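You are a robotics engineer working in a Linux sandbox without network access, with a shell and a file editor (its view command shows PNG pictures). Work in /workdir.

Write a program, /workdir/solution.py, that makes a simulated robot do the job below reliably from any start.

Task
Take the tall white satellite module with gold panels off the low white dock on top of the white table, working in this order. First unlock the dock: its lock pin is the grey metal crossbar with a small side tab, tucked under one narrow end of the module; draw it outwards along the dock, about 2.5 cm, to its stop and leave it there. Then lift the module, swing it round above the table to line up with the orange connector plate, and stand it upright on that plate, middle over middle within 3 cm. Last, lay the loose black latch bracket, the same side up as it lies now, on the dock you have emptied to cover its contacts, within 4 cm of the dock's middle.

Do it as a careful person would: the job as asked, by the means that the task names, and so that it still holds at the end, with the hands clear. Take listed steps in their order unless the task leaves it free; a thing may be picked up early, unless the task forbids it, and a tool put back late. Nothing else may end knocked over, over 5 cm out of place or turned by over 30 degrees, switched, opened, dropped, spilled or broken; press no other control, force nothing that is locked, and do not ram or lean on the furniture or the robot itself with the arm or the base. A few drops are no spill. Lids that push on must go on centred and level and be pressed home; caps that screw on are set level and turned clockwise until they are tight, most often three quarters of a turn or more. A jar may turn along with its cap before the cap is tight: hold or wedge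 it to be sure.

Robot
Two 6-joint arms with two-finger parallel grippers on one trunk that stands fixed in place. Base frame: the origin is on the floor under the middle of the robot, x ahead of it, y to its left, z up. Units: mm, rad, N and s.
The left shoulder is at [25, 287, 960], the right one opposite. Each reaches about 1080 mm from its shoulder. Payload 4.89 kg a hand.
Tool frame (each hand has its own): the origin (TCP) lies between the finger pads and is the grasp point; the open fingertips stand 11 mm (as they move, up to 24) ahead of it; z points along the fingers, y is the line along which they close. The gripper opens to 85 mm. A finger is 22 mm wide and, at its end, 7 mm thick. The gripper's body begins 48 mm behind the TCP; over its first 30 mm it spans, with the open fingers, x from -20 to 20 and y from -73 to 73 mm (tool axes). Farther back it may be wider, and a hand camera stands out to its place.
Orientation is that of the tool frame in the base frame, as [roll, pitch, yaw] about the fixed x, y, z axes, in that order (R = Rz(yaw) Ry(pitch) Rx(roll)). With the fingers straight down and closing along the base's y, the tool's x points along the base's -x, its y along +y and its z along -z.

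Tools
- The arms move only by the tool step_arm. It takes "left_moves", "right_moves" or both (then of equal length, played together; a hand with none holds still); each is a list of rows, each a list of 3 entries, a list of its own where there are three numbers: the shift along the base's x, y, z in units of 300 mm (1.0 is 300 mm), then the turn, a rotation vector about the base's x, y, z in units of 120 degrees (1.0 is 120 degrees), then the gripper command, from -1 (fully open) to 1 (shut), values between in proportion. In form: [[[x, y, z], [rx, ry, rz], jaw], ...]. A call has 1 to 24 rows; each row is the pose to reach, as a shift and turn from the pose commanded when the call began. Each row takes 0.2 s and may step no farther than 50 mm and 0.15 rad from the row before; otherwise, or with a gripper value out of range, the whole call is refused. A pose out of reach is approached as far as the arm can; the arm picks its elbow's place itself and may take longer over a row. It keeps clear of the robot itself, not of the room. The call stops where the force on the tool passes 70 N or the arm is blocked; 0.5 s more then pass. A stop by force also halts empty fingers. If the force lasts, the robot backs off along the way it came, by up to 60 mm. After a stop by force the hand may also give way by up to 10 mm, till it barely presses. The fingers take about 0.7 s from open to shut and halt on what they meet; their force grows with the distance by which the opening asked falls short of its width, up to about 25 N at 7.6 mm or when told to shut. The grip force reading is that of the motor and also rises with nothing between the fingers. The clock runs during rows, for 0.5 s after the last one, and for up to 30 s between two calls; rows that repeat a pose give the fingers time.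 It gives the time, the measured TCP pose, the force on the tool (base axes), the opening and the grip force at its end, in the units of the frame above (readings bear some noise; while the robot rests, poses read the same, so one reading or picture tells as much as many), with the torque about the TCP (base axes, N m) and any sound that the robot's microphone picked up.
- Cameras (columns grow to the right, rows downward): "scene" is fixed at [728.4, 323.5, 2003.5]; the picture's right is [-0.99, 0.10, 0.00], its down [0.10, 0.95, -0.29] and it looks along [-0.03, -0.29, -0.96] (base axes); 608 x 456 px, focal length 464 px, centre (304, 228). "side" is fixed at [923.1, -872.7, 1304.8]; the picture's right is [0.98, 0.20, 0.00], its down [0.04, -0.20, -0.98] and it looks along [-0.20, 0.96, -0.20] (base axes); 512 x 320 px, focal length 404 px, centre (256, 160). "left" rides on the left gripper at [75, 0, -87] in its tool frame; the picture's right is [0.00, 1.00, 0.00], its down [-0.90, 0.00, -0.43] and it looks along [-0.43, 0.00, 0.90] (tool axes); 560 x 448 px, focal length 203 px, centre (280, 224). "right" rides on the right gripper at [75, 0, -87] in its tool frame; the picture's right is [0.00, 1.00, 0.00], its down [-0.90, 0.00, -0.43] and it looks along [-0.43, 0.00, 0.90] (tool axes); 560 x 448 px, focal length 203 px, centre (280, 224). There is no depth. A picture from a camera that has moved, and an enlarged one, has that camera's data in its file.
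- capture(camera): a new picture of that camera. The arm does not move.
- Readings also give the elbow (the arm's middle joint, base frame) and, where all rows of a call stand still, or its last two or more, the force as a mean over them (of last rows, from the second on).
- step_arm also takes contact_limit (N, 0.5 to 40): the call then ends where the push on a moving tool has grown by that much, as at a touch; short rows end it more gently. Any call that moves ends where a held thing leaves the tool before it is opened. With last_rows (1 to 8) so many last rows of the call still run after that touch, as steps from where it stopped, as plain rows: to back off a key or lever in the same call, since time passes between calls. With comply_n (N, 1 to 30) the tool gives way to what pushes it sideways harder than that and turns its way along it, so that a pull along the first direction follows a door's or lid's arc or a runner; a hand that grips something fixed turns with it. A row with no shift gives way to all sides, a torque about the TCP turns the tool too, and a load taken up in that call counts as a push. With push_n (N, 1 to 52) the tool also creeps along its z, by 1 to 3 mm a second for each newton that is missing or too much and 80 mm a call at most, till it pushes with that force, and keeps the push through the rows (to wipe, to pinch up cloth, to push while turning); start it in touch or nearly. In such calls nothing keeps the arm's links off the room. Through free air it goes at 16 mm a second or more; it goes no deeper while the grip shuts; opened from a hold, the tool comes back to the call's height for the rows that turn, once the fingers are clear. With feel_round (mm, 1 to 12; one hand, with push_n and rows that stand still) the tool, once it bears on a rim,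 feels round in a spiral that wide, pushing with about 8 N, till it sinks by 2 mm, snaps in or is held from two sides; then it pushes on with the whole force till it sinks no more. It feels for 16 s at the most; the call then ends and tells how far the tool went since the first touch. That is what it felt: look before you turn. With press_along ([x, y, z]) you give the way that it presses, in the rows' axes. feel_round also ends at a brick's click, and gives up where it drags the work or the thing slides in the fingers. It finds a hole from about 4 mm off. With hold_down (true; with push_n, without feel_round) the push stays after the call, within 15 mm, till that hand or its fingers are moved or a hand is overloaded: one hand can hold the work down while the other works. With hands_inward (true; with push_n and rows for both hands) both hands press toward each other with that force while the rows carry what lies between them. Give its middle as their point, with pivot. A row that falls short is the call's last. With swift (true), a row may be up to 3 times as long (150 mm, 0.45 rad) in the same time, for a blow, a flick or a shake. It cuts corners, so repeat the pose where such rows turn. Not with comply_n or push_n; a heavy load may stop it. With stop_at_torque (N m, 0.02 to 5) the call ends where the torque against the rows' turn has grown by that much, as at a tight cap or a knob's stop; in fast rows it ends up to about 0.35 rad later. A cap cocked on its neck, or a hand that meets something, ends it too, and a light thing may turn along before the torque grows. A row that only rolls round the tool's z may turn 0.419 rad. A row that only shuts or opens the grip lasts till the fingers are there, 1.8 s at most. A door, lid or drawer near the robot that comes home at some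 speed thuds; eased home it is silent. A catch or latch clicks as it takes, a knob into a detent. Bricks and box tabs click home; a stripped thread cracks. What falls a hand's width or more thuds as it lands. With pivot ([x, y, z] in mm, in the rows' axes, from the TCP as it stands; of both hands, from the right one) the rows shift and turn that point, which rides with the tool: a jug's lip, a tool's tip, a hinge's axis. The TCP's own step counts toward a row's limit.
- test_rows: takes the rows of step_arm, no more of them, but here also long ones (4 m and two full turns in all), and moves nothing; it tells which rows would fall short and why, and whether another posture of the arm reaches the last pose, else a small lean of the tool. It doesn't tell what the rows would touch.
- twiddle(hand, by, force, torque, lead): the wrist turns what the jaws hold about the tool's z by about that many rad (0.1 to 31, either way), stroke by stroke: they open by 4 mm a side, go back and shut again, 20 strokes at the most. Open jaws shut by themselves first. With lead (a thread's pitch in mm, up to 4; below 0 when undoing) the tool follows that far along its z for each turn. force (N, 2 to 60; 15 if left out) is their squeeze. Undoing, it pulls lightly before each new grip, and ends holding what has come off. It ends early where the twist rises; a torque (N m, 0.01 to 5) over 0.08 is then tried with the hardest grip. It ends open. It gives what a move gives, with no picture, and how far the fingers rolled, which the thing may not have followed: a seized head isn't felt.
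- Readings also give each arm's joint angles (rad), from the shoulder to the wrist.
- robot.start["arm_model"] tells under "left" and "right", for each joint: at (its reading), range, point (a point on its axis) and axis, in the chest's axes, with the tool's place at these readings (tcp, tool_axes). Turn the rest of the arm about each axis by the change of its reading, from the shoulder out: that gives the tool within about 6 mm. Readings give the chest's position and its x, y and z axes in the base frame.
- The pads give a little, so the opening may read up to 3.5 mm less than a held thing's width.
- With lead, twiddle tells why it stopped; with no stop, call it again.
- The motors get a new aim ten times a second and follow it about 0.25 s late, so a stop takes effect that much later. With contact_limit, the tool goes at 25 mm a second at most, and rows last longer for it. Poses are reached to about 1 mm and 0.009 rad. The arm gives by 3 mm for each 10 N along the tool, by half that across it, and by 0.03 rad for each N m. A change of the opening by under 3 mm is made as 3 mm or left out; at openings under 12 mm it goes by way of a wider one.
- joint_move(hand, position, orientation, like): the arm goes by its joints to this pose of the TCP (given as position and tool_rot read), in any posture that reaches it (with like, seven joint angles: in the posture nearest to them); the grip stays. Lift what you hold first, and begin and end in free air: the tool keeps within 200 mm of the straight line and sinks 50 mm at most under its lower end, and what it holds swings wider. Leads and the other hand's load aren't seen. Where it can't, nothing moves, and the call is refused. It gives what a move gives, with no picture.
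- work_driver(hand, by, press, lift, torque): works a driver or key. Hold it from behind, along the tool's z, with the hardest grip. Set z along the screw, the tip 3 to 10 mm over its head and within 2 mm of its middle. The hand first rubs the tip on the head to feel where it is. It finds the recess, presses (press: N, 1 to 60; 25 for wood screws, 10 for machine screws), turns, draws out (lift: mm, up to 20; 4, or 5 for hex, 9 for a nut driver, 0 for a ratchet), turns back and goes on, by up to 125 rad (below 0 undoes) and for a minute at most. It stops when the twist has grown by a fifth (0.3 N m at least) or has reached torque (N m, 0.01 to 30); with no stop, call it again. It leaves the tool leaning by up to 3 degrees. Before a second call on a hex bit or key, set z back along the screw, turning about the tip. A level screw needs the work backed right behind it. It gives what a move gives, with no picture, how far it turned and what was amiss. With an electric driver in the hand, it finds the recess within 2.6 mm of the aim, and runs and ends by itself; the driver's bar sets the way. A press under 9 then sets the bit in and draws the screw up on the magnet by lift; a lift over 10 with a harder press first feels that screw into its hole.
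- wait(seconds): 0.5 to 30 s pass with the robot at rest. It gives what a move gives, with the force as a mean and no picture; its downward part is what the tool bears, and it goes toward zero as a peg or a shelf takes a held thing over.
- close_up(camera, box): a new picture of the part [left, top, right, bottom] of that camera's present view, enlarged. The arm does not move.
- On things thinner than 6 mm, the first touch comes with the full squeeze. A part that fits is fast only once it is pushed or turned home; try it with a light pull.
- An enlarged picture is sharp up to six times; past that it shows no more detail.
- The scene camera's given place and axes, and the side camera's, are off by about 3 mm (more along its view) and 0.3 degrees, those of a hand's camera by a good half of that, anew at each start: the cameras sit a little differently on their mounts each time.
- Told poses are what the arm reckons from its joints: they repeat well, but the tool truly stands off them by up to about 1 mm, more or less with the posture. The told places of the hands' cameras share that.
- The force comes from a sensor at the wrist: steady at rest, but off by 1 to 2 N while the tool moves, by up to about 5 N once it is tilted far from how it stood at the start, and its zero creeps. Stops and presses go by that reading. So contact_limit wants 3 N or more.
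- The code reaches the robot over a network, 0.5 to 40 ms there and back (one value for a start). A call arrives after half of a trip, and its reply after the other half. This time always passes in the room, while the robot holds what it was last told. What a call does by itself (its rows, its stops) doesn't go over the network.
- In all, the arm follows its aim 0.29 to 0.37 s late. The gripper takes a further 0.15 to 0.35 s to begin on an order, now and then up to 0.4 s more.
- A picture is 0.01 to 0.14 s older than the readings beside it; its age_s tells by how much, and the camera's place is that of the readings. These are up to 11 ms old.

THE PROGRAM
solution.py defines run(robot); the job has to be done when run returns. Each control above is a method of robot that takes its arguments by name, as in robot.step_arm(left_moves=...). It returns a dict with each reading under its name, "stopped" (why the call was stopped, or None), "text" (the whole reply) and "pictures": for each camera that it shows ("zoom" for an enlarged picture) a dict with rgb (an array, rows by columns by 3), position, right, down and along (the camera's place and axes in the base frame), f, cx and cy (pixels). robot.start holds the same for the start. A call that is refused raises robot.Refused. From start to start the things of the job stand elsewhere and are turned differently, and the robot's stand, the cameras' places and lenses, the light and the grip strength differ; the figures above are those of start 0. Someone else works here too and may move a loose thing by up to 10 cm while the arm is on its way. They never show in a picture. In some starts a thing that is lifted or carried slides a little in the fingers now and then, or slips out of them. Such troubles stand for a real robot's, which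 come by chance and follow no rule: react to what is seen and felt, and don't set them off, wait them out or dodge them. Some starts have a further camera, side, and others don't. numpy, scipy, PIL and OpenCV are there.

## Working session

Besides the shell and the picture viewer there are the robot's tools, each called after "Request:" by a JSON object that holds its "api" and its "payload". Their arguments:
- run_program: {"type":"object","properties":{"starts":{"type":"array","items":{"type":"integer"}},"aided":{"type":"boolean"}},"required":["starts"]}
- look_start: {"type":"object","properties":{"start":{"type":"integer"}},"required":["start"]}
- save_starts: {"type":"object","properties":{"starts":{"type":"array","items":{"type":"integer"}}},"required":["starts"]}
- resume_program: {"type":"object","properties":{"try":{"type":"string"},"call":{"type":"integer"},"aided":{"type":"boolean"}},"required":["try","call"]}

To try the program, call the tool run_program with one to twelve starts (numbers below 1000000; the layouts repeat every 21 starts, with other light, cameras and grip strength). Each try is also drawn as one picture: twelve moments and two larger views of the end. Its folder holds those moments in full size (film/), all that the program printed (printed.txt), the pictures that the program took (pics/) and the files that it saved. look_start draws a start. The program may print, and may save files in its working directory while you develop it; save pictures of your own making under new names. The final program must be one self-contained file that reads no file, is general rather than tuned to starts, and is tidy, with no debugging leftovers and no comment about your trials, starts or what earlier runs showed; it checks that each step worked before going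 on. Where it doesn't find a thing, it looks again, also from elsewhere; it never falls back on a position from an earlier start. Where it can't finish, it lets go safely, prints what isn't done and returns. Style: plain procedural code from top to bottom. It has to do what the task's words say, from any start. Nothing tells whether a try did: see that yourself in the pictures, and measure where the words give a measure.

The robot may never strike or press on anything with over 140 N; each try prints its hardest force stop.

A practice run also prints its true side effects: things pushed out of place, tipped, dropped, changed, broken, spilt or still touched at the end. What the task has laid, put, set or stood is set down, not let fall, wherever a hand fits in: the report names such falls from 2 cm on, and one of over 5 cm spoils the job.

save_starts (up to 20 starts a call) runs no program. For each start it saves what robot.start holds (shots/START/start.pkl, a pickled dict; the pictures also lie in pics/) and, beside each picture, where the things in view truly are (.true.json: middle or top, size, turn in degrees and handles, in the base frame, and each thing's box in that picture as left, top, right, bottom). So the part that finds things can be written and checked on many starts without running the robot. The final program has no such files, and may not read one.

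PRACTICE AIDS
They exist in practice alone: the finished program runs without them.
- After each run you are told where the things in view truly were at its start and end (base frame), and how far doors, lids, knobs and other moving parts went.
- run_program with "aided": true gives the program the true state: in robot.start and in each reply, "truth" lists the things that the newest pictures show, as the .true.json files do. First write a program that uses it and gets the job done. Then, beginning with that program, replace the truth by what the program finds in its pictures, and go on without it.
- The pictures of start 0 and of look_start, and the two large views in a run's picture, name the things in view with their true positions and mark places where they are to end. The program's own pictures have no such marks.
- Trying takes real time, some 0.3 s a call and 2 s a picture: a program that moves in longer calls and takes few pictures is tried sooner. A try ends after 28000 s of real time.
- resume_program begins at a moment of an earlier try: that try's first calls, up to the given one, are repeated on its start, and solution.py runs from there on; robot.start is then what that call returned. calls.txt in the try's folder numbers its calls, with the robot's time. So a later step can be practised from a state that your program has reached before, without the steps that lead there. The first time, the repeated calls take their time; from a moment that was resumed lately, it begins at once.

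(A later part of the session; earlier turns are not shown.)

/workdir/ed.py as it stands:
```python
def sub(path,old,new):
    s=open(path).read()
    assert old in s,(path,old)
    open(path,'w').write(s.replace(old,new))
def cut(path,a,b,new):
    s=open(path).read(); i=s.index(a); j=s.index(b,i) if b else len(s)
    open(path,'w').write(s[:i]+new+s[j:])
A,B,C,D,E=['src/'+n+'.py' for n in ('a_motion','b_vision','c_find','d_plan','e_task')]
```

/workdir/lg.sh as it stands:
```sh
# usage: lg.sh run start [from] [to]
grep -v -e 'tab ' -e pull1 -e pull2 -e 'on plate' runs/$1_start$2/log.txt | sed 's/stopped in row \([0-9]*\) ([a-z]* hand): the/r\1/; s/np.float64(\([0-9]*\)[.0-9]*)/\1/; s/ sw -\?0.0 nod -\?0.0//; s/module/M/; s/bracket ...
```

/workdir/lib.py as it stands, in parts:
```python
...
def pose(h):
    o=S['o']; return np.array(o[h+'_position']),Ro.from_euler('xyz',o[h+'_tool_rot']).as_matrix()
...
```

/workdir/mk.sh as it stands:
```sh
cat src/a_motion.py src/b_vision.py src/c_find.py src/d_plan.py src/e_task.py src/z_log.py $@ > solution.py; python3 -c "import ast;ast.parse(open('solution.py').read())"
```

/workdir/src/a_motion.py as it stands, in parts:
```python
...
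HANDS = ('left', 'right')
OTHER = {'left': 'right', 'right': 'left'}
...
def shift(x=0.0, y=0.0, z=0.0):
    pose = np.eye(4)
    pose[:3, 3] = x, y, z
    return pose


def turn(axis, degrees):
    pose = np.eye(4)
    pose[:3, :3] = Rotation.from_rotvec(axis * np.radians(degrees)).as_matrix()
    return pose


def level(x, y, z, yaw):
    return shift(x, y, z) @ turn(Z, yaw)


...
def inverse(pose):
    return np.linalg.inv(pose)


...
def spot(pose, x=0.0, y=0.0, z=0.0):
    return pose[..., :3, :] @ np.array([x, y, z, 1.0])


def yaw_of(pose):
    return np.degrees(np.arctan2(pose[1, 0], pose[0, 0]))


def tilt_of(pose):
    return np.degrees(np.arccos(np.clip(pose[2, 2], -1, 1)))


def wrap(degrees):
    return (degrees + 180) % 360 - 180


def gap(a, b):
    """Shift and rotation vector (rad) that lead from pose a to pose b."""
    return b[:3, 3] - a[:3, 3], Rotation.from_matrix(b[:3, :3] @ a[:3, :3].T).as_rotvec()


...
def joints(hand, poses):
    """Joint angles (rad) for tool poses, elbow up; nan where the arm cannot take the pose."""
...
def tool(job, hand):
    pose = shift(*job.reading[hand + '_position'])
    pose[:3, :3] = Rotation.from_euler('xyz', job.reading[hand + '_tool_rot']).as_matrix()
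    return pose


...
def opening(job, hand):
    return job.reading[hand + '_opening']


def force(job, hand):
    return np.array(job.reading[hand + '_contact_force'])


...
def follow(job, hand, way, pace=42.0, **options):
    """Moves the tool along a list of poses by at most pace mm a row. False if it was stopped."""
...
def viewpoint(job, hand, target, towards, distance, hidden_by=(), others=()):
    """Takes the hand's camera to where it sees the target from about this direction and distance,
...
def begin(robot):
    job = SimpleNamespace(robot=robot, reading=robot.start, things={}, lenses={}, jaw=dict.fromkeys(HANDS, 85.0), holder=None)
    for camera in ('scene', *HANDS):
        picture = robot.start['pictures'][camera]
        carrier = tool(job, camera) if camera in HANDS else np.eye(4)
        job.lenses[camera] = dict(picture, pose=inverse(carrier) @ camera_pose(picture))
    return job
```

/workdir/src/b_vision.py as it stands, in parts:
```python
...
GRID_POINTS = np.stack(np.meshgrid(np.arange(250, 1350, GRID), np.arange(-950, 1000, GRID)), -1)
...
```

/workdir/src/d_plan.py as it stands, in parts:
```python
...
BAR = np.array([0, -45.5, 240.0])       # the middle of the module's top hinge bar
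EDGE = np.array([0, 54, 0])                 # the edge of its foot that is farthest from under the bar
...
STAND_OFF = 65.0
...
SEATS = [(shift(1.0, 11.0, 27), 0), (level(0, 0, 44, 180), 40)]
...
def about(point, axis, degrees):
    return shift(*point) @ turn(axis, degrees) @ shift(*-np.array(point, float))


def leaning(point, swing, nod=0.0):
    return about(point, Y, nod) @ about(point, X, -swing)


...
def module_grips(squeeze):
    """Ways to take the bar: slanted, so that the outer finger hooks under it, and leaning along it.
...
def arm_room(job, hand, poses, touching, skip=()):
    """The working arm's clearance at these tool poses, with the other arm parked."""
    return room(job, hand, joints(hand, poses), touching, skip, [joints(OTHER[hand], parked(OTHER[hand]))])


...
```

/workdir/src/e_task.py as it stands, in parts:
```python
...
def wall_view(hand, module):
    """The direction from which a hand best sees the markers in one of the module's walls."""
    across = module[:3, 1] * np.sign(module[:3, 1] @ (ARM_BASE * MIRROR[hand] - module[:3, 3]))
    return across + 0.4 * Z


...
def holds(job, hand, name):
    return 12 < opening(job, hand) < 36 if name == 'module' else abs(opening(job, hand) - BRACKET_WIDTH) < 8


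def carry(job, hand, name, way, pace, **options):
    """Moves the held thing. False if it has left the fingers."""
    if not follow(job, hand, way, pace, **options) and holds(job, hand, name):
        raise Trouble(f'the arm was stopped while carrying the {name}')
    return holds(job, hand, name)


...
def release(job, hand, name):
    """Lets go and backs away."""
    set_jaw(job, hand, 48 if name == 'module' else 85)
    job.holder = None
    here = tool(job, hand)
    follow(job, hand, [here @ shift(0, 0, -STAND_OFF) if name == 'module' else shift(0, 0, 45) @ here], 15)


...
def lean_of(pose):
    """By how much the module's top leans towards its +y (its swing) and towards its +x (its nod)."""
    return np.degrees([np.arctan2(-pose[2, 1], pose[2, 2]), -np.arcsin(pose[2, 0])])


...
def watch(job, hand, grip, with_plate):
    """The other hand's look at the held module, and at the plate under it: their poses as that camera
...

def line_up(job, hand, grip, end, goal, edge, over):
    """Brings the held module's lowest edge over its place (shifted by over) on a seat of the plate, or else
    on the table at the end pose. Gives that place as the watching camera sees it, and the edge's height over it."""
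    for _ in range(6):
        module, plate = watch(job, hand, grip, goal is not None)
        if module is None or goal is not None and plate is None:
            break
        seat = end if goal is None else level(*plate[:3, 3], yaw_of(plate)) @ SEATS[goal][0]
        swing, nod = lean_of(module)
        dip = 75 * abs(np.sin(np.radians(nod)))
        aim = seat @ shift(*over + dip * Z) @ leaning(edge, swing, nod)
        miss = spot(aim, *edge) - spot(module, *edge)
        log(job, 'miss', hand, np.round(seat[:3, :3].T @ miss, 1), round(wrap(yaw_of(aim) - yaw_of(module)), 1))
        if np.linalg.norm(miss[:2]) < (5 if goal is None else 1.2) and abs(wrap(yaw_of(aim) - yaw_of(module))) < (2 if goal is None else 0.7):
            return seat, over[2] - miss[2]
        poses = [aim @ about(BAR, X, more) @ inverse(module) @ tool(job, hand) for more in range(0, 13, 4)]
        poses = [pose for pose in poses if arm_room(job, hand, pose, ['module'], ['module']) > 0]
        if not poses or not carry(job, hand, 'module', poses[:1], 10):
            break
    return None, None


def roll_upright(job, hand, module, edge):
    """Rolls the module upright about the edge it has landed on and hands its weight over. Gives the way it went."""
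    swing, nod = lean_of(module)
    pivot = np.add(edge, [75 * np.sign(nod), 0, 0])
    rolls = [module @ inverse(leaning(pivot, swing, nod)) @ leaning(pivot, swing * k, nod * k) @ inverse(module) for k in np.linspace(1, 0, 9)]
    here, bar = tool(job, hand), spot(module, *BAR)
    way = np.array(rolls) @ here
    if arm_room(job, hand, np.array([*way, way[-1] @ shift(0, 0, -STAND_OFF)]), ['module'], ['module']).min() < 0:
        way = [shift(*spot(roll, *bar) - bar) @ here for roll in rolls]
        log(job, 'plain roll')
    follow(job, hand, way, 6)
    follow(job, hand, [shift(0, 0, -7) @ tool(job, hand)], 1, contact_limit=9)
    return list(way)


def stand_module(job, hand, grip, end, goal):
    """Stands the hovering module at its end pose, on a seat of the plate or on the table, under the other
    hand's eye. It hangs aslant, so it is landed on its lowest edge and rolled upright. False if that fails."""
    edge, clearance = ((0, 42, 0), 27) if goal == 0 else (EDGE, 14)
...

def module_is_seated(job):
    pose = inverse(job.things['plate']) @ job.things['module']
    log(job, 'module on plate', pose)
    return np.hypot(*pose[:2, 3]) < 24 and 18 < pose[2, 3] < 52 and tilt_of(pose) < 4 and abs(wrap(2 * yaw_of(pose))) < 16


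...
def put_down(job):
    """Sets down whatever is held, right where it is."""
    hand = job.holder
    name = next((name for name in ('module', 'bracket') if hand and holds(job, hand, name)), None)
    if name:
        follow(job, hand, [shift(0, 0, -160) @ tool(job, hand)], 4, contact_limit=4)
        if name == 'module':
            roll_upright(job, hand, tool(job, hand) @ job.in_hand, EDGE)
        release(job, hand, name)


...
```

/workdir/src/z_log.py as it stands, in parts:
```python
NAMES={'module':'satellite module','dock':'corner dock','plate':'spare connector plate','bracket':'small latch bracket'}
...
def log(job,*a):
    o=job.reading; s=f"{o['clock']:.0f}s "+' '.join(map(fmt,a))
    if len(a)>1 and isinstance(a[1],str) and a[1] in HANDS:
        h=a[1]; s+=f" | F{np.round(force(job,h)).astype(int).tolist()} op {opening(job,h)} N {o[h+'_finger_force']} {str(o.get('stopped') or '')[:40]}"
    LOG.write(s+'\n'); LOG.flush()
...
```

```bash
cd /workdir && cat src/x_seat.py src/x_peek.py; grep -n -m3 . runs/054_start350/calls.txt; awk '$0 ~ /17[0-9]\.[0-9]* *s/ || $0 ~ /18[0-7]\.[0-9]* *s/' runs/054_start350/calls.txt | cut -c1-150 | head -40
```

```text
def run(robot):
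    job = SimpleNamespace(robot=robot, reading=robot.start, lenses={}, jaw=dict.fromkeys(HANDS, 0.0))
    job.reading = robot.wait(seconds=0.5)
    hand = min(HANDS, key=lambda h: opening(job, h))
    def truth():
        T = {t['name']: t for t in robot.capture(camera='scene')['truth']}
        m, p = T['satellite module'], T['spare connector plate']
        axis = turn(Z, m['yaw'])[:3, 1]
        return axis, (np.array(m['centre']) - p['centre']) @ axis, m['centre'][2], m['tilt'], m['yaw'] - p['yaw'], p['centre']
    axis = truth()[0]
    for k in range(12):
        set_jaw(job, hand, 34)
        robot.wait(seconds=1)
        t = truth()
        print(k, np.round(t[1], 1), t[2:])
        if t[3] > 2: break
        set_jaw(job, hand, 0)
        here = tool(job, hand)
        follow(job, hand, [shift(0, 0, 6) @ here, shift(*(SIGN * 1.2 * axis + 6 * Z)) @ here, shift(*SIGN * 1.2 * axis) @ here], 2)


def run(robot):
    job = SimpleNamespace(robot=robot, reading=robot.start, lenses={})
    for c in ('scene', 'side'):
        try: p = robot.capture(camera=c)['pictures'][c]
        except Exception: continue
        job.lenses[c] = dict(p, pose=camera_pose(p))
    job.reading = robot.wait(seconds=0.5)
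    hand = min(HANDS, key=lambda h: opening(job, h))
    import ast
    label = ast.literal_eval(open('/workdir/peek.txt').read()) if False else (35, -40, 107)
    grip = next(g for g in module_grips(23.6) if g.label[:2] == label[:2] and abs(g.label[2] - label[2]) < 4)
    held = tool(job, hand) @ inverse(grip.pose)
    for c in job.lenses:
        picture = snap(job, c, corners(held, SIZE['module'], 40))
        module, share = held, 0
        for nod in (0, -3, 3, -6, 6, -9, 9, -13, 13, 18, -18):
            guesses = [held @ about(BAR, grip.pose[:3, 1], nod) @ leaning(BAR, swing) for swing in range(-10, 23, 2)]
            found = fit(picture, 'module', best_of(picture, 'module', guesses, 12), upright=False)
            module, share = max((module, share), found, key=lambda entry: entry[1])
        rel = inverse(held) @ module
        print(c, fmt(module), round(share, 2), 'slid', np.round(spot(rel, *BAR) - BAR, 1), fmt(rel), opening(job, hand), force(job, hand))
1:1 4.0 s step_arm
2:2 5.9 s step_arm
3:3 5.9 s capture
72 171.8 s step_arm
73 171.8 s close_up
74 173.5 s step_arm
75 173.5 s close_up
76 174.6 s step_arm
77 174.6 s close_up
78 176.7 s step_arm
79 179.4 s step_arm
80 179.4 s close_up
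81 183.6 s step_arm
82 185.8 s step_arm
83 185.8 s close_up
```

```bash
cd /workdir && cat > src/x_lag.py <<'EOF'


def run(robot):
    job = SimpleNamespace(robot=robot, reading=robot.start, lenses={}, jaw=dict.fromkeys(HANDS, 0.0))
    hand = min(HANDS, key=lambda h: opening(job, h))
    def show(tag, goal):
        mv, sp = gap(goal, tool(job, hand))
        foot = spot(tool(job, hand) @ inverse(goal) @ shift(*goal[:3, 3]), 0, 0, -250) - goal[:3, 3] + 250 * Z
        print(tag, np.round(mv, 2), np.round(np.degrees(sp), 2), 'foot', np.round(foot, 1), force(job, hand))
    home = tool(job, hand)
    for k in range(3):
        job.reading = robot.wait(seconds=0.5); show('w', home)
    for d, yaw in (((15, 15, 5), 0.5), ((-15, -15, -5), -0.5), ((2, 0, 0), 0), ((-2, 0, 0), 0), ((0, 2, 0), 0), ((0, -2, 0), 0), ((0, 0, 0), 0.7), ((0, 0, 0), -0.7), ((1, 1, 0), 0), ((1, 1, 0), 0)):
        here = tool(job, hand)
        goal = shift(*d) @ about(here[:3, 3], Z, yaw) @ here
        follow(job, hand, [goal], 10); show(f'move {d} {yaw}', goal)
        for k in range(2):
            job.reading = robot.wait(seconds=0.7); show('   w', goal)
EOF
sh mk.sh src/x_lag.py
```

```text
(no output)
```

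Request:
{"api": "resume_program", "payload": {"try": "054_start350", "call": 72}}

```text
start 350: the program ran to its end; ended at 209 s after 33 calls; force stops 0; side effects: module is still touched; picture: runs/055_start350/film.png
truly, at the start (base frame, mm): corner dock lock pin middle [860.0, -600.0, 985.0], slid to 26.0 (shut 0.0, open 26.0); satellite module middle [893.0, -542.0, 1100.0], turned -107.0 degrees; spare connector plate middle [853.0, 0.0, 942.0], turned 137.0 degrees; small latch bracket middle [682.0, -434.0, 930.0], turned 137.0 degrees; corner dock middle [893.0, -542.0, 956.0], turned -107.0 degrees
truly, at the end (base frame, mm): corner dock lock pin middle [852.0, -625.0, 985.0], slid to -0.0 (shut 0.0, open 26.0); satellite module middle [872.0, 12.0, 1129.0], turned -43.0 degrees; spare connector plate middle [853.0, 0.0, 942.0], turned 137.0 degrees; small latch bracket middle [682.0, -434.0, 930.0], turned 137.0 degrees; corner dock middle [893.0, -542.0, 956.0], turned -107.0 degrees
truly, parts that move: corner dock lock pin slides from 0 (shut) to 26 (open) mm: 26 at the start, -0 to 26 on the way, -0 at the end
, 5) 0.5 [-0.4 -0.1  0.4] [-0.12  0.16  0.02] foot [-1.1 -0.6  0.4] [ -1.1  -0.3 -14.1]
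   w [-0.2 -0.2  0.2] [-0.06  0.08  0.02] foot [-0.6 -0.5  0.2] [ -1.1  -0.7 -14. ]
   w [-0.2 -0.2  0.2] [-0.06  0.08  0.02] foot [-0.6 -0.5  0.2] [ -0.9  -0.3 -13.9]
move (-15, -15, -5) -0.5 [ 0.5 -0.2  0.2] [-0.09  0.12 -0.1 ] foot [-0.  -0.6  0.2] [ -0.8   0.5 -14.1]
   w [ 0.6 -0.   0.1] [-0.06  0.08 -0.01] foot [ 0.2 -0.3  0.1] [ -0.7   0.6 -14.2]
   w [ 0.6 -0.   0.1] [-0.06  0.08 -0.01] foot [ 0.2 -0.3  0.1] [ -0.8   0.7 -14.1]
move (2, 0, 0) 0 [-1.   0.  -0.1] [0. 0. 0.] foot [-1.   0.  -0.1] [ -0.8  -0.2 -14.3]
   w [-1.   0.  -0.2] [0. 0. 0.] foot [-1.   0.  -0.2] [ -0.5   0.  -14. ]
   w [-1.   0.  -0.2] [0. 0. 0.] foot [-1.   0.  -0.2] [ -0.6   0.5 -14.2]
move (-2, 0, 0) 0 [ 0.7 -0.1 -0.2] [-0.06  0.08 -0.11] foot [ 0.3 -0.4 -0.2] [ -0.5   0.1 -14.4]
   w [ 0.7  0.  -0.1] [0. 0. 0.] foot [ 0.7  0.  -0.1] [ -0.4   0.3 -14.6]
   w [ 0.7  0.  -0.1] [0. 0. 0.] foot [ 0.7  0.  -0.1] [ -0.6   0.2 -14.6]
move (0, 2, 0) 0 [-0.2  0.1  0.6] [0.06 0.11 0.03] foot [-0.7  0.4  0.6] [ -1.1   0.  -14.4]
   w [0.  0.  0.5] [-0.    0.   -0.06] foot [-0.  -0.   0.5] [ -1.   -0.1 -13.8]
   w [0.  0.  0.5] [-0.    0.   -0.06] foot [-0.  -0.   0.5] [ -0.9   0.1 -13.6]
move (0, -2, 0) 0 [-0.3 -0.2 -0.3] [0. 0. 0.] foot [-0.3 -0.2 -0.3] [ -0.2  -0.6 -13.8]
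   w [-0.3 -0.1 -0.3] [0. 0. 0.] foot [-0.3 -0.1 -0.3] [ -0.3  -0.5 -13.9]
   w [-0.3 -0.1 -0.3] [0. 0. 0.] foot [-0.3 -0.1 -0.3] [ -0.3  -0.5 -13.9]
move (0, 0, 0) 0.7 [0.  0.1 0.9] [0.38 0.16 0.27] foot [-0.7  1.8  0.9] [ -0.3   0.  -13.6]
   w [ 0.6 -0.3  0.2] [0.38 0.16 0.39] foot [-0.1  1.4  0.2] [ -0.5  -0.4 -14.3]
   w [ 0.5 -0.3  0.2] [0.38 0.16 0.27] foot [-0.2  1.4  0.2] [ -0.3  -0.3 -14.6]
move (0, 0, 0) -0.7 [ 0.2  0.1 -0.3] [-0.14  0.09  0.22] foot [-0.2 -0.5 -0.3] [ -0.4   0.1 -14.3]
   w [ 0.2  0.1 -0.3] [-0.14  0.09  0.22] foot [-0.2 -0.5 -0.3] [ -0.4   0.1 -14.5]
   w [ 0.2  0.1 -0.3] [-0.14  0.09  0.22] foot [-0.2 -0.5 -0.3] [ -0.5   0.2 -14.4]
move (1, 1, 0) 0 [-0.8  0.1  0.4] [0. 0. 0.] foot [-0.8  0.1  0.4] [ -0.4  -0.4 -14.1]
   w [-0.8  0.2  0.4] [0. 0. 0.] foot [-0.8  0.2  0.4] [ -0.5  -0.4 -14.1]
   w [-0.8  0.2  0.4] [0. 0. 0.] foot [-0.8  0.2  0.4] [ -0.5  -0.4 -14.5]
move (1, 1, 0) 0 [ 0.1  0.1 -0.1] [0. 0. 0.] foot [ 0.1  0.1 -0.1] [ -0.7  -0.5 -14.6]
   w [ 0.1  0.  -0.2] [0. 0. 0.] foot [ 0.1  0.  -0.2] [ -0.5  -0.4 -14.5]
   w [ 0.1  0.  -0.2] [0. 0. 0.] foot [ 0.1  0.  -0.2] [ -0.4  -0.5 -14.8]
```

```bash
cd /workdir && cat > src/x_stand.py <<'EOF'


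def resumed(robot):
    start = dict(robot.wait(seconds=0.5), pictures={})
    for c in ('scene', *HANDS):
        r = robot.capture(camera=c); start['pictures'][c] = r['pictures'][c]
    job = begin(SimpleNamespace(start=start))
    job.robot = robot
    T = {t['name']: t for t in robot.capture(camera='scene')['truth']}
    job.things = {k: level(*T[n]['centre'][:2], T[n]['foot_top_z'][0], T[n]['yaw']) for k, n in NAMES.items() if n in T}
    job.clutter = np.zeros(GRID_POINTS.shape[:2], bool)
    return job


def true_offset(robot):
    T = {t['name']: t for t in robot.capture(camera='scene')['truth']}
    m, p = T['satellite module'], T['spare connector plate']
    return np.round(turn(Z, m['yaw'])[:3, :3].T @ (np.array(m['centre']) - p['centre']), 1), m['tilt'], wrap(m['yaw'] - p['yaw'] + 180), p['centre']


def run(robot):
    job = resumed(robot)
    hand = job.holder = min(HANDS, key=lambda h: opening(job, h))
    job.jaw[hand] = 0
    grip = next(g for g in module_grips(job.reading[hand + '_finger_force']) if g.label == LABEL)
    job.in_hand = inverse(grip.pose)
    end = job.things['plate'] @ SEATS[GOAL][0]
    for k in range(REPEAT):
        home = tool(job, hand)
        ok = stand_module(job, hand, grip, end, GOAL)
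        log(job, 'RESULT', ok, true_offset(robot))
        if not ok: break
        if k < REPEAT - 1:
            stand = tool(job, hand) @ job.in_hand
            carry(job, hand, 'module', [stand @ leaning(EDGE, t) @ inverse(stand) @ tool(job, hand) for t in (3, 6, 9, 11)], 5)
            carry(job, hand, 'module', [shift(0, 0, 20) @ tool(job, hand), shift(5 * np.cos(k * 2), 5 * np.sin(k * 2), 35) @ tool(job, hand)], 5)
    release(job, hand, 'module')
    log(job, 'END', true_offset(robot))
EOF
python3 - <<'EOF'
from ed import *
cut(E,'def line_up(','def module_is_seated','''def line_up(job, hand, grip, end, goal, edge, over):
    """Brings the held module's lowest edge over its place (shifted by over) on a seat of the plate, or else
    on the table at the end pose. Gives that place as the watching camera sees it, and the edge's height over it."""
    for looks in range(8):
        module, plate = watch(job, hand, grip, goal is not None)
        if module is None or goal is not None and plate is None:
            break
        seat = end if goal is None else level(*plate[:3, 3], yaw_of(plate)) @ SEATS[goal][0]
        swing, nod = lean_of(module)
        dip = 75 * abs(np.sin(np.radians(nod)))
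        aim = seat @ shift(*over + dip * Z) @ leaning(edge, swing, nod)
        miss, twist = spot(aim, *edge) - spot(module, *edge), wrap(yaw_of(aim) - yaw_of(module))
        along, aside, _ = seat[:3, :3].T @ miss
        log(job, 'miss', hand, np.round(seat[:3, :3].T @ miss, 1), round(twist, 1))
        play = {None: 4, 0: 1.5, 1: 0.8}[goal] * (1 + looks / 6)
        if abs(twist) < min(play, 2.5) * 0.8:
            if max(abs(along) / 2, abs(aside)) < play:
                return seat, over[2] - miss[2]
            aim = shift(*miss) @ module
        poses = [aim @ about(BAR, X, more) @ inverse(module) @ tool(job, hand) for more in range(0, 13, 4)]
        poses = [pose for pose in poses if arm_room(job, hand, pose, ['module'], ['module']) > 0]
        if not poses or not carry(job, hand, 'module', poses[:1], 10):
            break
    return None, None


def roll_upright(job, hand, module, edge):
    """Rolls the module upright about the edge it has landed on and hands its weight over. Gives the way it went."""
    swing, nod = lean_of(module)
    pivot = np.add(edge, [75 * np.sign(nod), 0, 0])
    rolls = [module @ inverse(leaning(pivot, swing, nod)) @ leaning(pivot, swing * k, nod * k) @ inverse(module) for k in np.linspace(1, 0, 9)]
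    here, bar = tool(job, hand), spot(module, *BAR)
    way = np.array(rolls) @ here
    if arm_room(job, hand, np.array([*way, way[-1] @ shift(0, 0, -STAND_OFF)]), ['module'], ['module']).min() < 0:
        way = [shift(*spot(roll, *bar) - bar) @ here for roll in rolls]
        log(job, 'plain roll')
    for part in (way[1:3], way[3:5], way[5:7], way[7:]):
        follow(job, hand, part, 6)
        log(job, 'rolling', hand, force(job, hand))
    follow(job, hand, [shift(0, 0, -7) @ tool(job, hand)], 1, contact_limit=9)
    return list(way)


def stand_module(job, hand, grip, end, goal):
    """Stands the hovering module at its end pose, on a seat of the plate or on the table, under the other
    hand's eye. It hangs aslant, so it is landed on its lowest edge and rolled upright. False if that fails."""
    edge, clearance = ((0, 42, 0), 27) if goal == 0 else (EDGE, 10)
    job.things['module'] = tool(job, hand) @ job.in_hand
    ahead = joints(hand, end @ np.array(grip.put))
    if not viewpoint(job, OTHER[hand], spot(end, 0, 0, 120), wall_view(OTHER[hand], end), 430, others=ahead):
        log(job, 'no viewpoint')
        return False
    aside = 0.0
    for along in (0, 2.5, -2.5, 5, -5):
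        seat, height = line_up(job, hand, grip, end, goal, edge, np.array([along, aside, clearance]))
        if seat is None:
            return False
        way = [tool(job, hand)]
        weight = force(job, hand)[2]
        if follow(job, hand, [shift(0, 0, 5 - height) @ way[0]], 2, contact_limit=4):
            follow(job, hand, [shift(0, 0, -8 - height) @ way[0]], 0.7, contact_limit=3)
        log(job, 'touch', hand, round(tool(job, hand)[2, 3] - way[0][2, 3] + height, 1), force(job, hand))
        for _ in range(4):
            if force(job, hand)[2] - weight > 4.5:
                break
            follow(job, hand, [shift(0, 0, -1) @ tool(job, hand)], 1)
            log(job, 'press', hand, round(tool(job, hand)[2, 3] - way[0][2, 3] + height, 1), force(job, hand))
        module = watch(job, hand, grip, False)[0]
        log(job, 'edge', hand, None if module is None else np.round(spot(inverse(seat) @ module, *edge) - edge, 1))
        if module is not None and min(spot(module @ shift(x), *edge)[2] for x in (-75, 75)) - seat[2, 3] < 7:
            way += roll_upright(job, hand, module, edge)
            module = watch(job, hand, grip, False)[0]
            off = None if module is None else inverse(seat) @ module
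            log(job, 'stood', hand, off)
            centred = off is not None and (goal != 1 or abs(off[1, 3]) + 0.7 * abs(yaw_of(off)) < 1.8 + 0.1 * abs(along))
            if centred and tilt_of(off) < 4 and abs(off[2, 3]) < 7:
                job.things['module'] = end
                return True
            aside -= 0 if off is None else np.clip(0.5 * off[1, 3], -4, 4)
        if not holds(job, hand, 'module') or not carry(job, hand, 'module', way[::-1], 6):
            return False
    return False


''')
EOF
echo "LABEL, GOAL, REPEAT = (30,30,0,0), 1, 4" > /tmp/p.py; sh mk.sh src/x_stand.py /tmp/p.py
```

```text
(no output)
```

Request:
{"api": "resume_program", "payload": {"try": "054_start350", "call": 72, "aided": true}}

```text
start 350: the program ran to its end; ended at 273 s after 75 calls; force stops 0; side effects: module tipped; module was dropped, not set down; satellite module was let fall 4 cm into its place; picture: runs/056_start350/film.png
truly, at the start (base frame, mm): corner dock lock pin middle [860.0, -600.0, 985.0], slid to 26.0 (shut 0.0, open 26.0); satellite module middle [893.0, -542.0, 1100.0], turned -107.0 degrees; spare connector plate middle [853.0, 0.0, 942.0], turned 137.0 degrees; small latch bracket middle [682.0, -434.0, 930.0], turned 137.0 degrees; corner dock middle [893.0, -542.0, 956.0], turned -107.0 degrees
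truly, at the end (base frame, mm): corner dock lock pin middle [852.0, -625.0, 985.0], slid to -0.0 (shut 0.0, open 26.0); satellite module middle [934.0, 104.0, 999.0], turned -44.0 degrees; spare connector plate middle [840.0, -9.0, 942.0], turned 128.0 degrees; small latch bracket middle [682.0, -434.0, 930.0], turned 137.0 degrees; corner dock middle [893.0, -542.0, 956.0], turned -107.0 degrees
truly, parts that move: corner dock lock pin slides from 0 (shut) to 26 (open) mm: 26 at the start, -0 to 26 on the way, -0 at the end
```

```bash
cd /workdir && sh lg.sh 056 350 | grep -v 'watch plate' | sed 's/op [0-9.]* N [0-9.]*//'
```

```text
175s watch M L [849.8 -19.7 1009.4 yaw -43.7 sw 15.7 nod -2.4] 1.00 slid [-0.5  0.6 -3.2] 5.10
175s miss L [-12.2  17.3 -17.3] 0.90 | F[0, 0, -14]  
177s watch M L [851.0 1.9 992.2 yaw -42.6 sw 15.7 nod -1.9] 1.00 slid [-0.8 -0.  -3.2] 5.00
177s miss L [ 2.6  0.1 -0.4] -0.20 | F[-1, 0, -14]  
178s watch M L [853.5 -2.2 991.9 yaw -42.9 sw 16.3 nod -2.4] 0.92 slid [-0.9  1.2 -3.2] 5.70
178s miss L [-2.4  1.5  1. ] 0.10 | F[-1, 0, -14]  
180s watch M L [853.2 2.3 992.8 yaw -42.3 sw 15.8 nod -2.2] 1.00 slid [-0.9  1.1 -3.6] 5.30
180s miss L [ 1.6 -1.5 -0.9] -0.60 | F[0, 0, -14]  
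181s watch M L [853.3 0.3 991.8 yaw -42.8 sw 15.6 nod -2.3] 1.00 slid [-1.   0.1 -3.4] 5.00
181s miss L [-0.3  0.1 -0.2] 0.00 | F[0, -1, -14]  
185s touch L 0.30 [  0.2   0.5 -13.6] | F[0, 0, -14]  r11 force
187s press L 0.30 [  0.2  -0.5 -10.8] | F[0, 0, -11]  
188s press L -1.70 [ -0.1   0.5 -13.1] | F[0, 0, -13]  
189s press L -1.50 [  0.4  -0.4 -10.5] | F[0, 0, -10]  
190s press L -3.10 [ -0.6  -0.1 -11.1] | F[-1, 0, -11]  
190s watch M L [853.1 10.4 977.9 yaw -41.7 sw 13.9 nod -0.5] 0.98 slid [-0.8 -0.  -3.3] 3.60
190s edge L [-8.2  7.5  0.9] | F[-1, 0, -11]  
192s rolling L [ -0.1   0.4 -12.5] | F[0, 0, -12]  
195s rolling L [  0.4  -0.1 -10.3] | F[0, 0, -10]  
197s rolling L [ -0.2   1.9 -10.6] | F[0, 2, -11]  
198s rolling L [-1.2  1.8 -8.4] | F[-1, 2, -8]  
201s watch M L [857.7 14.2 961.8 yaw -42.3 sw -1.5 nod -0.1] 1.00 slid [-1.   2.6 -3.6] 2.60
201s stood L [-6.6 15.1 -2.3 yaw 0.5 sw -1.5 nod -0.1] | F[-1, -2, -1]  
205s watch M L [845.9 4.5 985.4 yaw -42.0 sw 16.9 nod -0.2] 0.94 slid [-1.   2.7 -5.3] 6.10
205s miss L [11.6 -2.7  4.8] -0.50 | F[-1, 0, -15]  
206s watch M L [854.2 -3.8 990.7 yaw -41.8 sw 16.2 nod -0.1] 0.98 slid [-0.9  2.1 -4.8] 5.40
206s miss L [ 0.5 -2.8 -1.4] -0.90 | F[-1, 0, -14]  
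208s watch M L [851.6 -7.3 989.0 yaw -43.7 sw 16.4 nod -0.3] 0.98 slid [-0.5  1.4 -5.4] 5.50
208s miss L [-2.2  2.   1. ] 1.20 | F[0, 0, -14]  
209s watch M L [852.7 -3.1 989.6 yaw -42.2 sw 16.0 nod -0.1] 0.98 slid [-1.3  1.3 -5.2] 5.30
209s miss L [ 1.3 -1.9 -0.4] -0.40 | F[0, 0, -15]  
210s watch M L [852.0 -5.2 989.6 yaw -43.0 sw 15.9 nod -0.3] 1.00 slid [-1.4  0.8 -5.2] 5.10
210s miss L [-0.4  0.  -0.1] 0.40 | F[0, 0, -15]  
217s touch L -7.50 [ -1.4  -0.3 -13.8] | F[-1, 0, -14]  
218s press L -8.80 [ -0.7  -0.6 -14. ] | F[-1, -1, -14]  
220s press L -9.90 [ -0.9  -0.9 -14. ] | F[-1, -1, -14]  
221s press L -11.20 [ -0.5  -0.5 -13.6] | F[0, 0, -14]  
222s press L -12.20 [  0.   -0.3 -13.4] | F[0, 0, -13]  
222s watch M L [847.7 -9.8 967.6 yaw -41.3 sw 17.4 nod 0.3] 0.92 slid [-0.6  1.5 -5.4] 6.50
222s edge L [  1.1 -10.7 -12.8] | F[0, 0, -13]  
225s rolling L [  0.    0.2 -15. ] | F[0, 0, -15]  
227s rolling L [ -0.3   1.1 -12.8] | F[0, 1, -13]  
229s rolling L [ 0.1  1.1 -5.7] | F[0, 1, -6]  
231s rolling L [-1.8 -0.6  0.3] | F[-2, -1, 0]  
233s watch M L [834.2 -25.1 950.8 yaw -42.4 sw 3.8 nod -0.1] 1.00 slid [-0.9  3.1 -6. ] 11.00
233s stood L [2.8 -28.7 -13.5 yaw 0.2 sw 3.8 nod -0.1] | F[0, 0, -7]  r9 force 
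240s watch M L [838.5 -23.0 989.0 yaw -43.5 sw 21.3 nod -0.5] 1.00 slid [-1.   1.4 -6.2] 10.10
240s miss L [-7.8 29.5  5.7] 0.90 | F[0, 1, -15]  
242s watch M L [855.5 8.7 993.2 yaw -41.6 sw 20.0 nod -0.0] 1.00 slid [-1.   1.7 -7. ] 8.80
242s miss L [ 2.7 -5.5 -0.2] -0.80 | F[-1, 0, -14]  
244s watch M L [854.2 2.8 993.0 yaw -42.6 sw 20.1 nod -0.3] 0.94 slid [-1.2  2.6 -6.8] 9.00
244s miss L [-1.3 -0.8  0.5] 0.20 | F[0, -1, -15]  
248s touch L 0.30 [ -0.2   0.  -12.6] | F[0, 0, -13]  r11 force
249s press L 0.30 [ -0.1  -0.6 -10.2] | F[0, -1, -10]  
251s press L 0.10 [ 0.1 -0.7 -7.5] | F[0, -1, -8]  
251s watch M L [853.4 3.0 983.9 yaw -42.7 sw 20.2 nod -0.2] 0.85 slid [-0.9  2.6 -6.6] 9.30
251s edge L [-2.   0.3  0.6] | F[0, -1, -8]  
254s rolling L [  0.7   0.5 -10.8] | F[1, 0, -11]  
256s rolling L [  0.6   1.  -13.4] | F[1, 1, -13]  
258s rolling L [  0.8   1.  -12.2] | F[1, 1, -12]  
259s rolling L [-1.2  0.5 -3.3] | F[-1, 0, -3]  
261s watch M L [806.0 -47.7 962.6 yaw -41.2 sw 15.9 nod 0.0] 0.88 slid [-1.   4.9 -9.6] 25.70
261s stood L [-3.1 -65.7 -2.1 yaw 1.2 sw 15.9 nod 0.0] | F[-1, 1, -4]  r7 force 
268s    !! L 1.40 r12 held thing left the tool; the commanded pose is now the measured one [0.3  0.77 0.47 1.84 1.62 2.61] | F[-1, 0, 0]  stopped in row
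268s RESULT False (array([-13.6,  96.7, 109. ]), 64, 0.0, [855.0, 1.0, 942.0])
273s END (array([-10.9, 146.6,  57. ]), 101, 8.0, [840.0, -9.0, 942.0])
```

```bash
cd /workdir && ls runs/056_start350/pics | grep png | tr '\n' ' '; python3 - <<'EOF'
from PIL import Image
import glob
f=sorted(glob.glob('runs/056_start350/pics/*zoom*.png'))
ims=[Image.open(f[k]).convert('RGB') for k in (4,5,6,12)]
print([i.size for i in ims])
W=sum(i.size[0] for i in ims[:2]); H=ims[0].size[1]*2
o=Image.new('RGB',(W,H))
for k,i in enumerate(ims): o.paste(i,((k%2)*ims[0].size[0],(k//2)*ims[0].size[1]))
o.save('v/m.png')
EOF
```

```text
095_scene.png 096_left.png 097_right.png 098_scene.png 100_zoom.png 102_zoom.png 104_zoom.png 106_zoom.png 108_zoom.png 116_zoom.png 123_zoom.png 126_zoom.png 128_zoom.png 130_zoom.png 132_zoom.png 134_zoom.png 142_zoom.png 149_zoom.png 152_zoom.png 155_zoom.png 157_zoom.png 162_zoom.png 169_zoom.png 172_scene.png 175_scene.png [(560, 448), (560, 448), (560, 448), (560, 448)]
```

View /workdir/v/m.png

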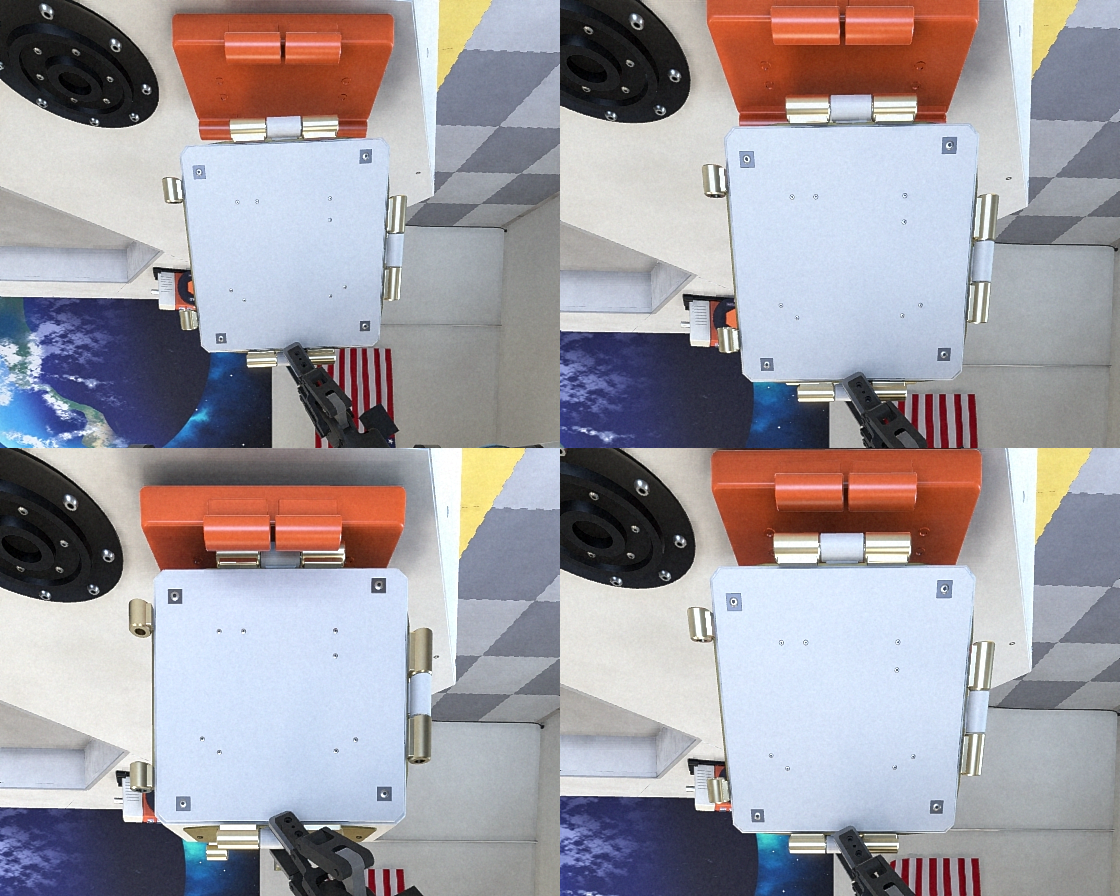

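```bash
cd /workdir && python3 - <<'EOF'
from ed import *
cut(E,'def line_up(','def module_is_seated','''def line_up(job, hand, grip, end, goal, edge, over, play):
    """Brings the held module's lowest edge, to within play, over its place (shifted by over) on a seat of
    the plate, or else on the table at the end pose. With no height in over, the edge is dragged there.
    Gives the module's pose in that place's frame, or None."""
    for looks in range(8):
        module, plate = watch(job, hand, grip, goal is not None)
        if module is None or goal is not None and plate is None:
            break
        seat = end if goal is None else level(*plate[:3, 3], yaw_of(plate)) @ SEATS[goal][0]
        off = inverse(seat) @ module
        swing, nod = lean_of(off)
        miss = np.nan_to_num(np.add(edge, over) + 75 * abs(np.sin(np.radians(nod))) * Z - spot(off, *edge))
        log(job, 'miss', hand, np.round(miss, 1), round(-yaw_of(off), 1), force(job, hand))
        limit = play * (1 + looks / 7)
        twist = -yaw_of(off) if abs(yaw_of(off)) > min(limit, 2) else 0
        if not twist and max(abs(miss[0]) / 3, abs(miss[1]), abs(miss[2]) / 3) < limit:
            return off
        aim = seat @ shift(*miss) @ about(spot(off, *edge), Z, twist) @ off
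        poses = [aim @ about(BAR, X, more) @ inverse(module) @ tool(job, hand) for more in range(0, 13, 4)]
        poses = [pose for pose in poses if arm_room(job, hand, pose, ['module'], ['module']) > 0]
        if not poses or not carry(job, hand, 'module', poses[:1], 10):
            break
    return None


def roll(job, hand, edge, rest=0.0):
    """Rolls the module about the edge it has landed on till it leans by rest. Gives the way the hand went."""
    here = tool(job, hand)
    module = here @ job.in_hand
    swing, nod = lean_of(module)
    pivot = np.add(edge, [75 * np.sign(nod), 0, 0])
    leans = np.linspace((swing, nod), (min(swing, rest), 0), 9)
    rolls = [module @ inverse(leaning(pivot, swing, nod)) @ leaning(pivot, *lean) @ inverse(module) for lean in leans]
    way, bar = np.array(rolls) @ here, spot(module, *BAR)
    if arm_room(job, hand, np.array([*way, way[-1] @ shift(0, 0, -STAND_OFF)]), ['module'], ['module']).min() < 0:
        way = [shift(*spot(roll, *bar) - bar) @ here for roll in rolls]
        log(job, 'plain roll')
    follow(job, hand, way, 6)
    log(job, 'rolled', hand, force(job, hand))
    return list(way)


def hand_over_weight(job, hand):
    follow(job, hand, [shift(0, 0, -7) @ tool(job, hand)], 1, contact_limit=9)


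def stand_module(job, hand, grip, end, goal):
    """Stands the hovering module at its end pose, on a seat of the plate or on the table, under the other
    hand's eye. It hangs aslant, so it is landed on its lowest edge and rolled upright. On the plate's
    round barrels that edge lands beyond the crest, and is drawn in when nearly upright. False if that fails."""
    edge, aside, height, play = {None: (EDGE, 0, 14, 4), 0: ((0, 42, 0), 0, 27, 1.5), 1: (EDGE, 7, 12, 2)}[goal]
    job.things['module'] = tool(job, hand) @ job.in_hand
    ahead = joints(hand, end @ np.array(grip.put))
    if not viewpoint(job, OTHER[hand], spot(end, 0, 0, 120), wall_view(OTHER[hand], end), 430, others=ahead):
        log(job, 'no viewpoint')
        return False
    for along in (0, 2.5, -2.5, 5, -5):
        off = line_up(job, hand, grip, end, goal, edge, (along, aside, height), play)
        if off is None:
            return False
        way = [tool(job, hand)]
        drop = min(spot(off @ shift(x), *edge)[2] for x in (-75, 75))
        if follow(job, hand, [shift(0, 0, 5 - drop) @ way[0]], 2, contact_limit=4):
            follow(job, hand, [shift(0, 0, -8 - drop) @ way[0]], 0.7, contact_limit=3)
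        log(job, 'touch', hand, round(tool(job, hand)[2, 3] - way[0][2, 3] + drop, 1), force(job, hand))
        seat = way[0] @ job.in_hand @ inverse(off)
        if way[0][2, 3] - tool(job, hand)[2, 3] > drop - 7 and watch(job, hand, grip, False)[0] is not None:
            log(job, 'edge', hand, np.round(spot(inverse(seat) @ tool(job, hand) @ job.in_hand, *edge) - edge, 1))
            if goal == 1:
                way += roll(job, hand, edge, 2.5)
                line_up(job, hand, grip, end, goal, edge, (0, 0.3, np.nan), 0.8)
            way += roll(job, hand, edge)
            hand_over_weight(job, hand)
            module, plate = watch(job, hand, grip, goal == 1)
            if plate is not None:
                seat = level(*plate[:3, 3], yaw_of(plate)) @ SEATS[goal][0]
            off = None if module is None else inverse(seat) @ module
            log(job, 'stood', hand, off)
            centred = off is not None and (goal != 1 or abs(off[1, 3]) + 0.5 * abs(yaw_of(off)) < 2 + 0.1 * abs(along))
            if centred and tilt_of(off) < 4 and abs(off[2, 3]) < 7:
                job.things['module'] = end
                return True
        if not holds(job, hand, 'module') or not carry(job, hand, 'module', way[::-1], 6):
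            return False
    return False


''')
sub(E,"            roll_upright(job, hand, tool(job, hand) @ job.in_hand, EDGE)\n","            roll(job, hand, EDGE)\n            hand_over_weight(job, hand)\n")
EOF
echo "LABEL, GOAL, REPEAT = (30,30,0,0), 1, 4" > /tmp/p.py; sh mk.sh src/x_stand.py /tmp/p.py
```

```text
(no output)
```

Request:
{"api": "resume_program", "payload": {"try": "054_start350", "call": 72, "aided": true}}

```text
start 350: the program ran to its end; ended at 233 s after 47 calls; force stops 0; side effects: module tipped; picture: runs/057_start350/film.png
truly, at the start (base frame, mm): corner dock lock pin middle [860.0, -600.0, 985.0], slid to 26.0 (shut 0.0, open 26.0); satellite module middle [893.0, -542.0, 1100.0], turned -107.0 degrees; spare connector plate middle [853.0, 0.0, 942.0], turned 137.0 degrees; small latch bracket middle [682.0, -434.0, 930.0], turned 137.0 degrees; corner dock middle [893.0, -542.0, 956.0], turned -107.0 degrees
truly, at the end (base frame, mm): corner dock lock pin middle [852.0, -625.0, 985.0], slid to -0.0 (shut 0.0, open 26.0); satellite module middle [924.0, 109.0, 1001.0], turned -32.0 degrees; spare connector plate middle [848.0, -2.0, 942.0], turned 134.0 degrees; small latch bracket middle [682.0, -434.0, 930.0], turned 137.0 degrees; corner dock middle [893.0, -542.0, 956.0], turned -107.0 degrees
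truly, parts that move: corner dock lock pin slides from 0 (shut) to 26 (open) mm: 26 at the start, -0 to 26 on the way, -0 at the end
```

```bash
cd /workdir && sh lg.sh 057 350 | grep -v 'watch plate' | sed 's/| F.*//; s/watch M L \[[-0-9. ]*/[/'
```

```text
175s [yaw -43.8 sw 15.5 nod -2.5] 1.00 slid [-0.8 -0.7 -2.9] 4.90
175s miss L [-12.5  24.1 -15.7] 1.00 [ -0.4  -0.2 -13.9] 
177s [yaw -43.3 sw 16.3 nod -2.3] 0.96 slid [-0.8  1.2 -3.1] 5.70
177s miss L [ 1.3  1.5 -0.3] 0.40 [ -0.3  -0.7 -13.5] 
182s touch L -1.40 [  0.   -0.5 -12.4] 
182s [yaw -43.5 sw 15.9 nod -2.3] 0.94 slid [-1.   0.5 -3.3] 5.50
182s edge L [-1.7  6.7  1.9] 
186s rolled L [-1.4  1.9 -8.1] 
186s [yaw -42.8 sw 2.4 nod 0.3] 0.94 slid [-0.6  1.3 -3.2] 5.20
186s miss L [ 3.9 -6.3  0. ] -0.00 [-1.4  1.9 -8.1] 
187s [yaw -42.6 sw 1.6 nod 0.7] 0.98 slid [-1.   2.2 -3. ] 4.40
187s miss L [ 2.4 -4.6  0. ] -0.30 [-2.   2.4 -6.9] 
188s [yaw -41.8 sw 0.3 nod 1.3] 1.00 slid [-0.9  1.2 -3. ] 3.20
188s miss L [ 2.9 -4.3  0. ] -0.90 [-0.5  2.1 -9.4] 
189s [yaw -41.4 sw -0.4 nod 1.7] 1.00 slid [-1.1  1.  -3.1] 2.40
189s miss L [ 3.3 -3.4  0. ] -1.40 [-1.   2.6 -9.2] 
191s [yaw -45.7 sw 5.4 nod -0.3] 0.96 slid [-0.4  3.  -3.8] 7.80
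191s miss L [-13.6  22.5   0. ] 2.70 [ -4.1   1.2 -12.3] 
193s [yaw -42.7 sw 13.3 nod 0.0] 1.00 slid [-0.6  2.8 -6.3] 15.70
193s miss L [ 2.4 36.6  0. ] -0.10 [ 0.1 -1.6 -8.4] 
196s [yaw -42.8 sw 20.9 nod 0.0] 0.85 slid [-0.6  3.6 -8.1] 23.70
196s miss L [ 1.7 33.1  0. ] -0.10 [-3.3  0.7  1.6] 
198s [yaw -43.0 sw 28.5 nod -0.0] 1.00 slid [ -1.2   5.1 -11. ] 32.40
198s miss L [ 1.4 30.6  0. ] 0.10 [-1.7  4.1  3.8] 
204s    !! L 7.10  [0.48 0.71 0.84 2.38 2.12 2.41] 
204s    why every row is in reach
207s    !! L 13.40  [0.61 0.74 0.97 2.67 2.38 2.28] 
207s    why every row is in reach
207s rolled L [-5.2 -7.  30.6] 
210s [yaw -42.7 sw 6.1 nod -0.0] 1.00 slid [ -0.8   8.7 -13.1] 40.50
210s stood L [-2.2 -28.9 -12.8 yaw 0.1 sw 6.1 nod -0.0] 
215s    !! L 7.40  [0.48 0.71 0.85 2.37 2.13 2.42] 
215s    why every row is in reach
223s    !! L 12.50  [0.46 0.67 0.78 2.14 1.88 2.57] 
223s    why every row is in reach
227s    !! L 8.20  [0.3  0.72 0.58 1.9  1.6  2.59] 
227s    why every row is in reach
227s RESULT False (array([ -0.7,  35. , 141. ]), 26, 5.0, [853.0, 1.0, 942.0])
233s    !! L 16.20  [0.3  0.64 0.59 1.81 1.59 2.59] 
233s    why every row is in reach
233s END (array([  5.6, 134.4,  59. ]), 101, 14.0, [848.0, -2.0, 942.0])
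```

```bash
cd /workdir && sh lg.sh 056 350 | grep -e 'watch' | sed 's/| F.*//; s/slid.*//' | sed -n 7,26p; sh lg.sh 057 350 | grep -e 'watch' | sed 's/| F.*//; s/slid.*//' | sed -n 3,16p
```

```text
180s watch M L [853.2 2.3 992.8 yaw -42.3 sw 15.8 nod -2.2] 1.00 
180s watch plate L [852.0 -1.5 920.3 yaw 137.1 sw -0.1 nod 0.1] 0.80
181s watch M L [853.3 0.3 991.8 yaw -42.8 sw 15.6 nod -2.3] 1.00 
181s watch plate L [852.2 -1.3 920.1 yaw 137.2 sw -0.1 nod 0.0] 0.73
190s watch M L [853.1 10.4 977.9 yaw -41.7 sw 13.9 nod -0.5] 0.98 
201s watch M L [857.7 14.2 961.8 yaw -42.3 sw -1.5 nod -0.1] 1.00 
205s watch M L [845.9 4.5 985.4 yaw -42.0 sw 16.9 nod -0.2] 0.94 
205s watch plate L [851.5 -2.1 920.2 yaw 137.4 sw -0.2 nod 0.1] 0.68
206s watch M L [854.2 -3.8 990.7 yaw -41.8 sw 16.2 nod -0.1] 0.98 
206s watch plate L [851.5 -2.6 920.2 yaw 137.3 sw -0.4 nod 0.1] 0.76
208s watch M L [851.6 -7.3 989.0 yaw -43.7 sw 16.4 nod -0.3] 0.98 
208s watch plate L [851.6 -2.2 920.3 yaw 137.5 sw -0.1 nod 0.1] 0.68
209s watch M L [852.7 -3.1 989.6 yaw -42.2 sw 16.0 nod -0.1] 0.98 
209s watch plate L [851.6 -2.0 920.3 yaw 137.4 sw -0.1 nod 0.2] 0.67
210s watch M L [852.0 -5.2 989.6 yaw -43.0 sw 15.9 nod -0.3] 1.00 
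210s watch plate L [851.5 -2.1 920.3 yaw 137.4 sw -0.1 nod 0.2] 0.68
222s watch M L [847.7 -9.8 967.6 yaw -41.3 sw 17.4 nod 0.3] 0.92 
233s watch M L [834.2 -25.1 950.8 yaw -42.4 sw 3.8 nod -0.1] 1.00 
240s watch M L [838.5 -23.0 989.0 yaw -43.5 sw 21.3 nod -0.5] 1.00 
240s watch plate L [852.8 -1.0 920.4 yaw 137.5] 0.68
177s watch M L [855.3 5.2 994.8 yaw -43.3 sw 16.3 nod -2.3] 0.96 
177s watch plate L [851.8 -1.9 920.2 yaw 137.1 sw -0.0 nod 0.1] 0.95
182s watch M L [855.6 6.5 980.9 yaw -43.5 sw 15.9 nod -2.3] 0.94 
186s watch M L [853.6 5.8 967.2 yaw -42.8 sw 2.4 nod 0.3] 0.94 
186s watch plate L [851.9 -1.6 920.5 yaw 137.2 sw -0.1 nod 0.0] 0.60
187s watch M L [853.9 3.3 966.9 yaw -42.6 sw 1.6 nod 0.7] 0.98 
187s watch plate L [852.1 -1.8 920.4 yaw 137.2 sw -0.1 nod 0.0] 0.59
188s watch M L [853.9 3.1 966.9 yaw -41.8 sw 0.3 nod 1.3] 1.00 
188s watch plate L [852.2 -1.6 920.4 yaw 137.2] 0.55
189s watch M L [853.2 2.3 966.9 yaw -41.4 sw -0.4 nod 1.7] 1.00 
189s watch plate L [852.1 -1.8 920.4 yaw 137.2] 0.54
189s watch plate L [852.1 -1.8 920.4 yaw 137.2] 0.54
191s watch M L [844.9 -25.8 961.8 yaw -45.7 sw 5.4 nod -0.3] 0.96 
191s watch plate L [851.7 -2.3 920.8 yaw 136.9] 0.48
```

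```bash
cd /workdir && python3 - <<'EOF'
from ed import *
sub(E,"""                line_up(job, hand, grip, end, goal, edge, (0, 0.3, np.nan), 0.8)
""","""                way += draw_in(job, hand, grip, seat)
""")
sub(E,"def hand_over_weight(","""def draw_in(job, hand, grip, seat):
    \"\"\"Drags the landed edge in till the module is over the middle of its seat. Gives the way the hand went.\"\"\"
    way = []
    for _ in range(7):
        module = watch(job, hand, grip, False)[0]
        beyond = 0 if module is None else spot(inverse(seat) @ module, *EDGE)[1] - EDGE[1]
        log(job, 'beyond', hand, round(beyond, 1), force(job, hand))
        if beyond < 1:
            break
        way.append(shift(*-min(beyond, 3.5) * seat[:3, 1]) @ tool(job, hand))
        follow(job, hand, way[-1:], 1.5)
    return way


def hand_over_weight(""")
EOF
sh mk.sh src/x_stand.py /tmp/p.py
```

```text
(no output)
```

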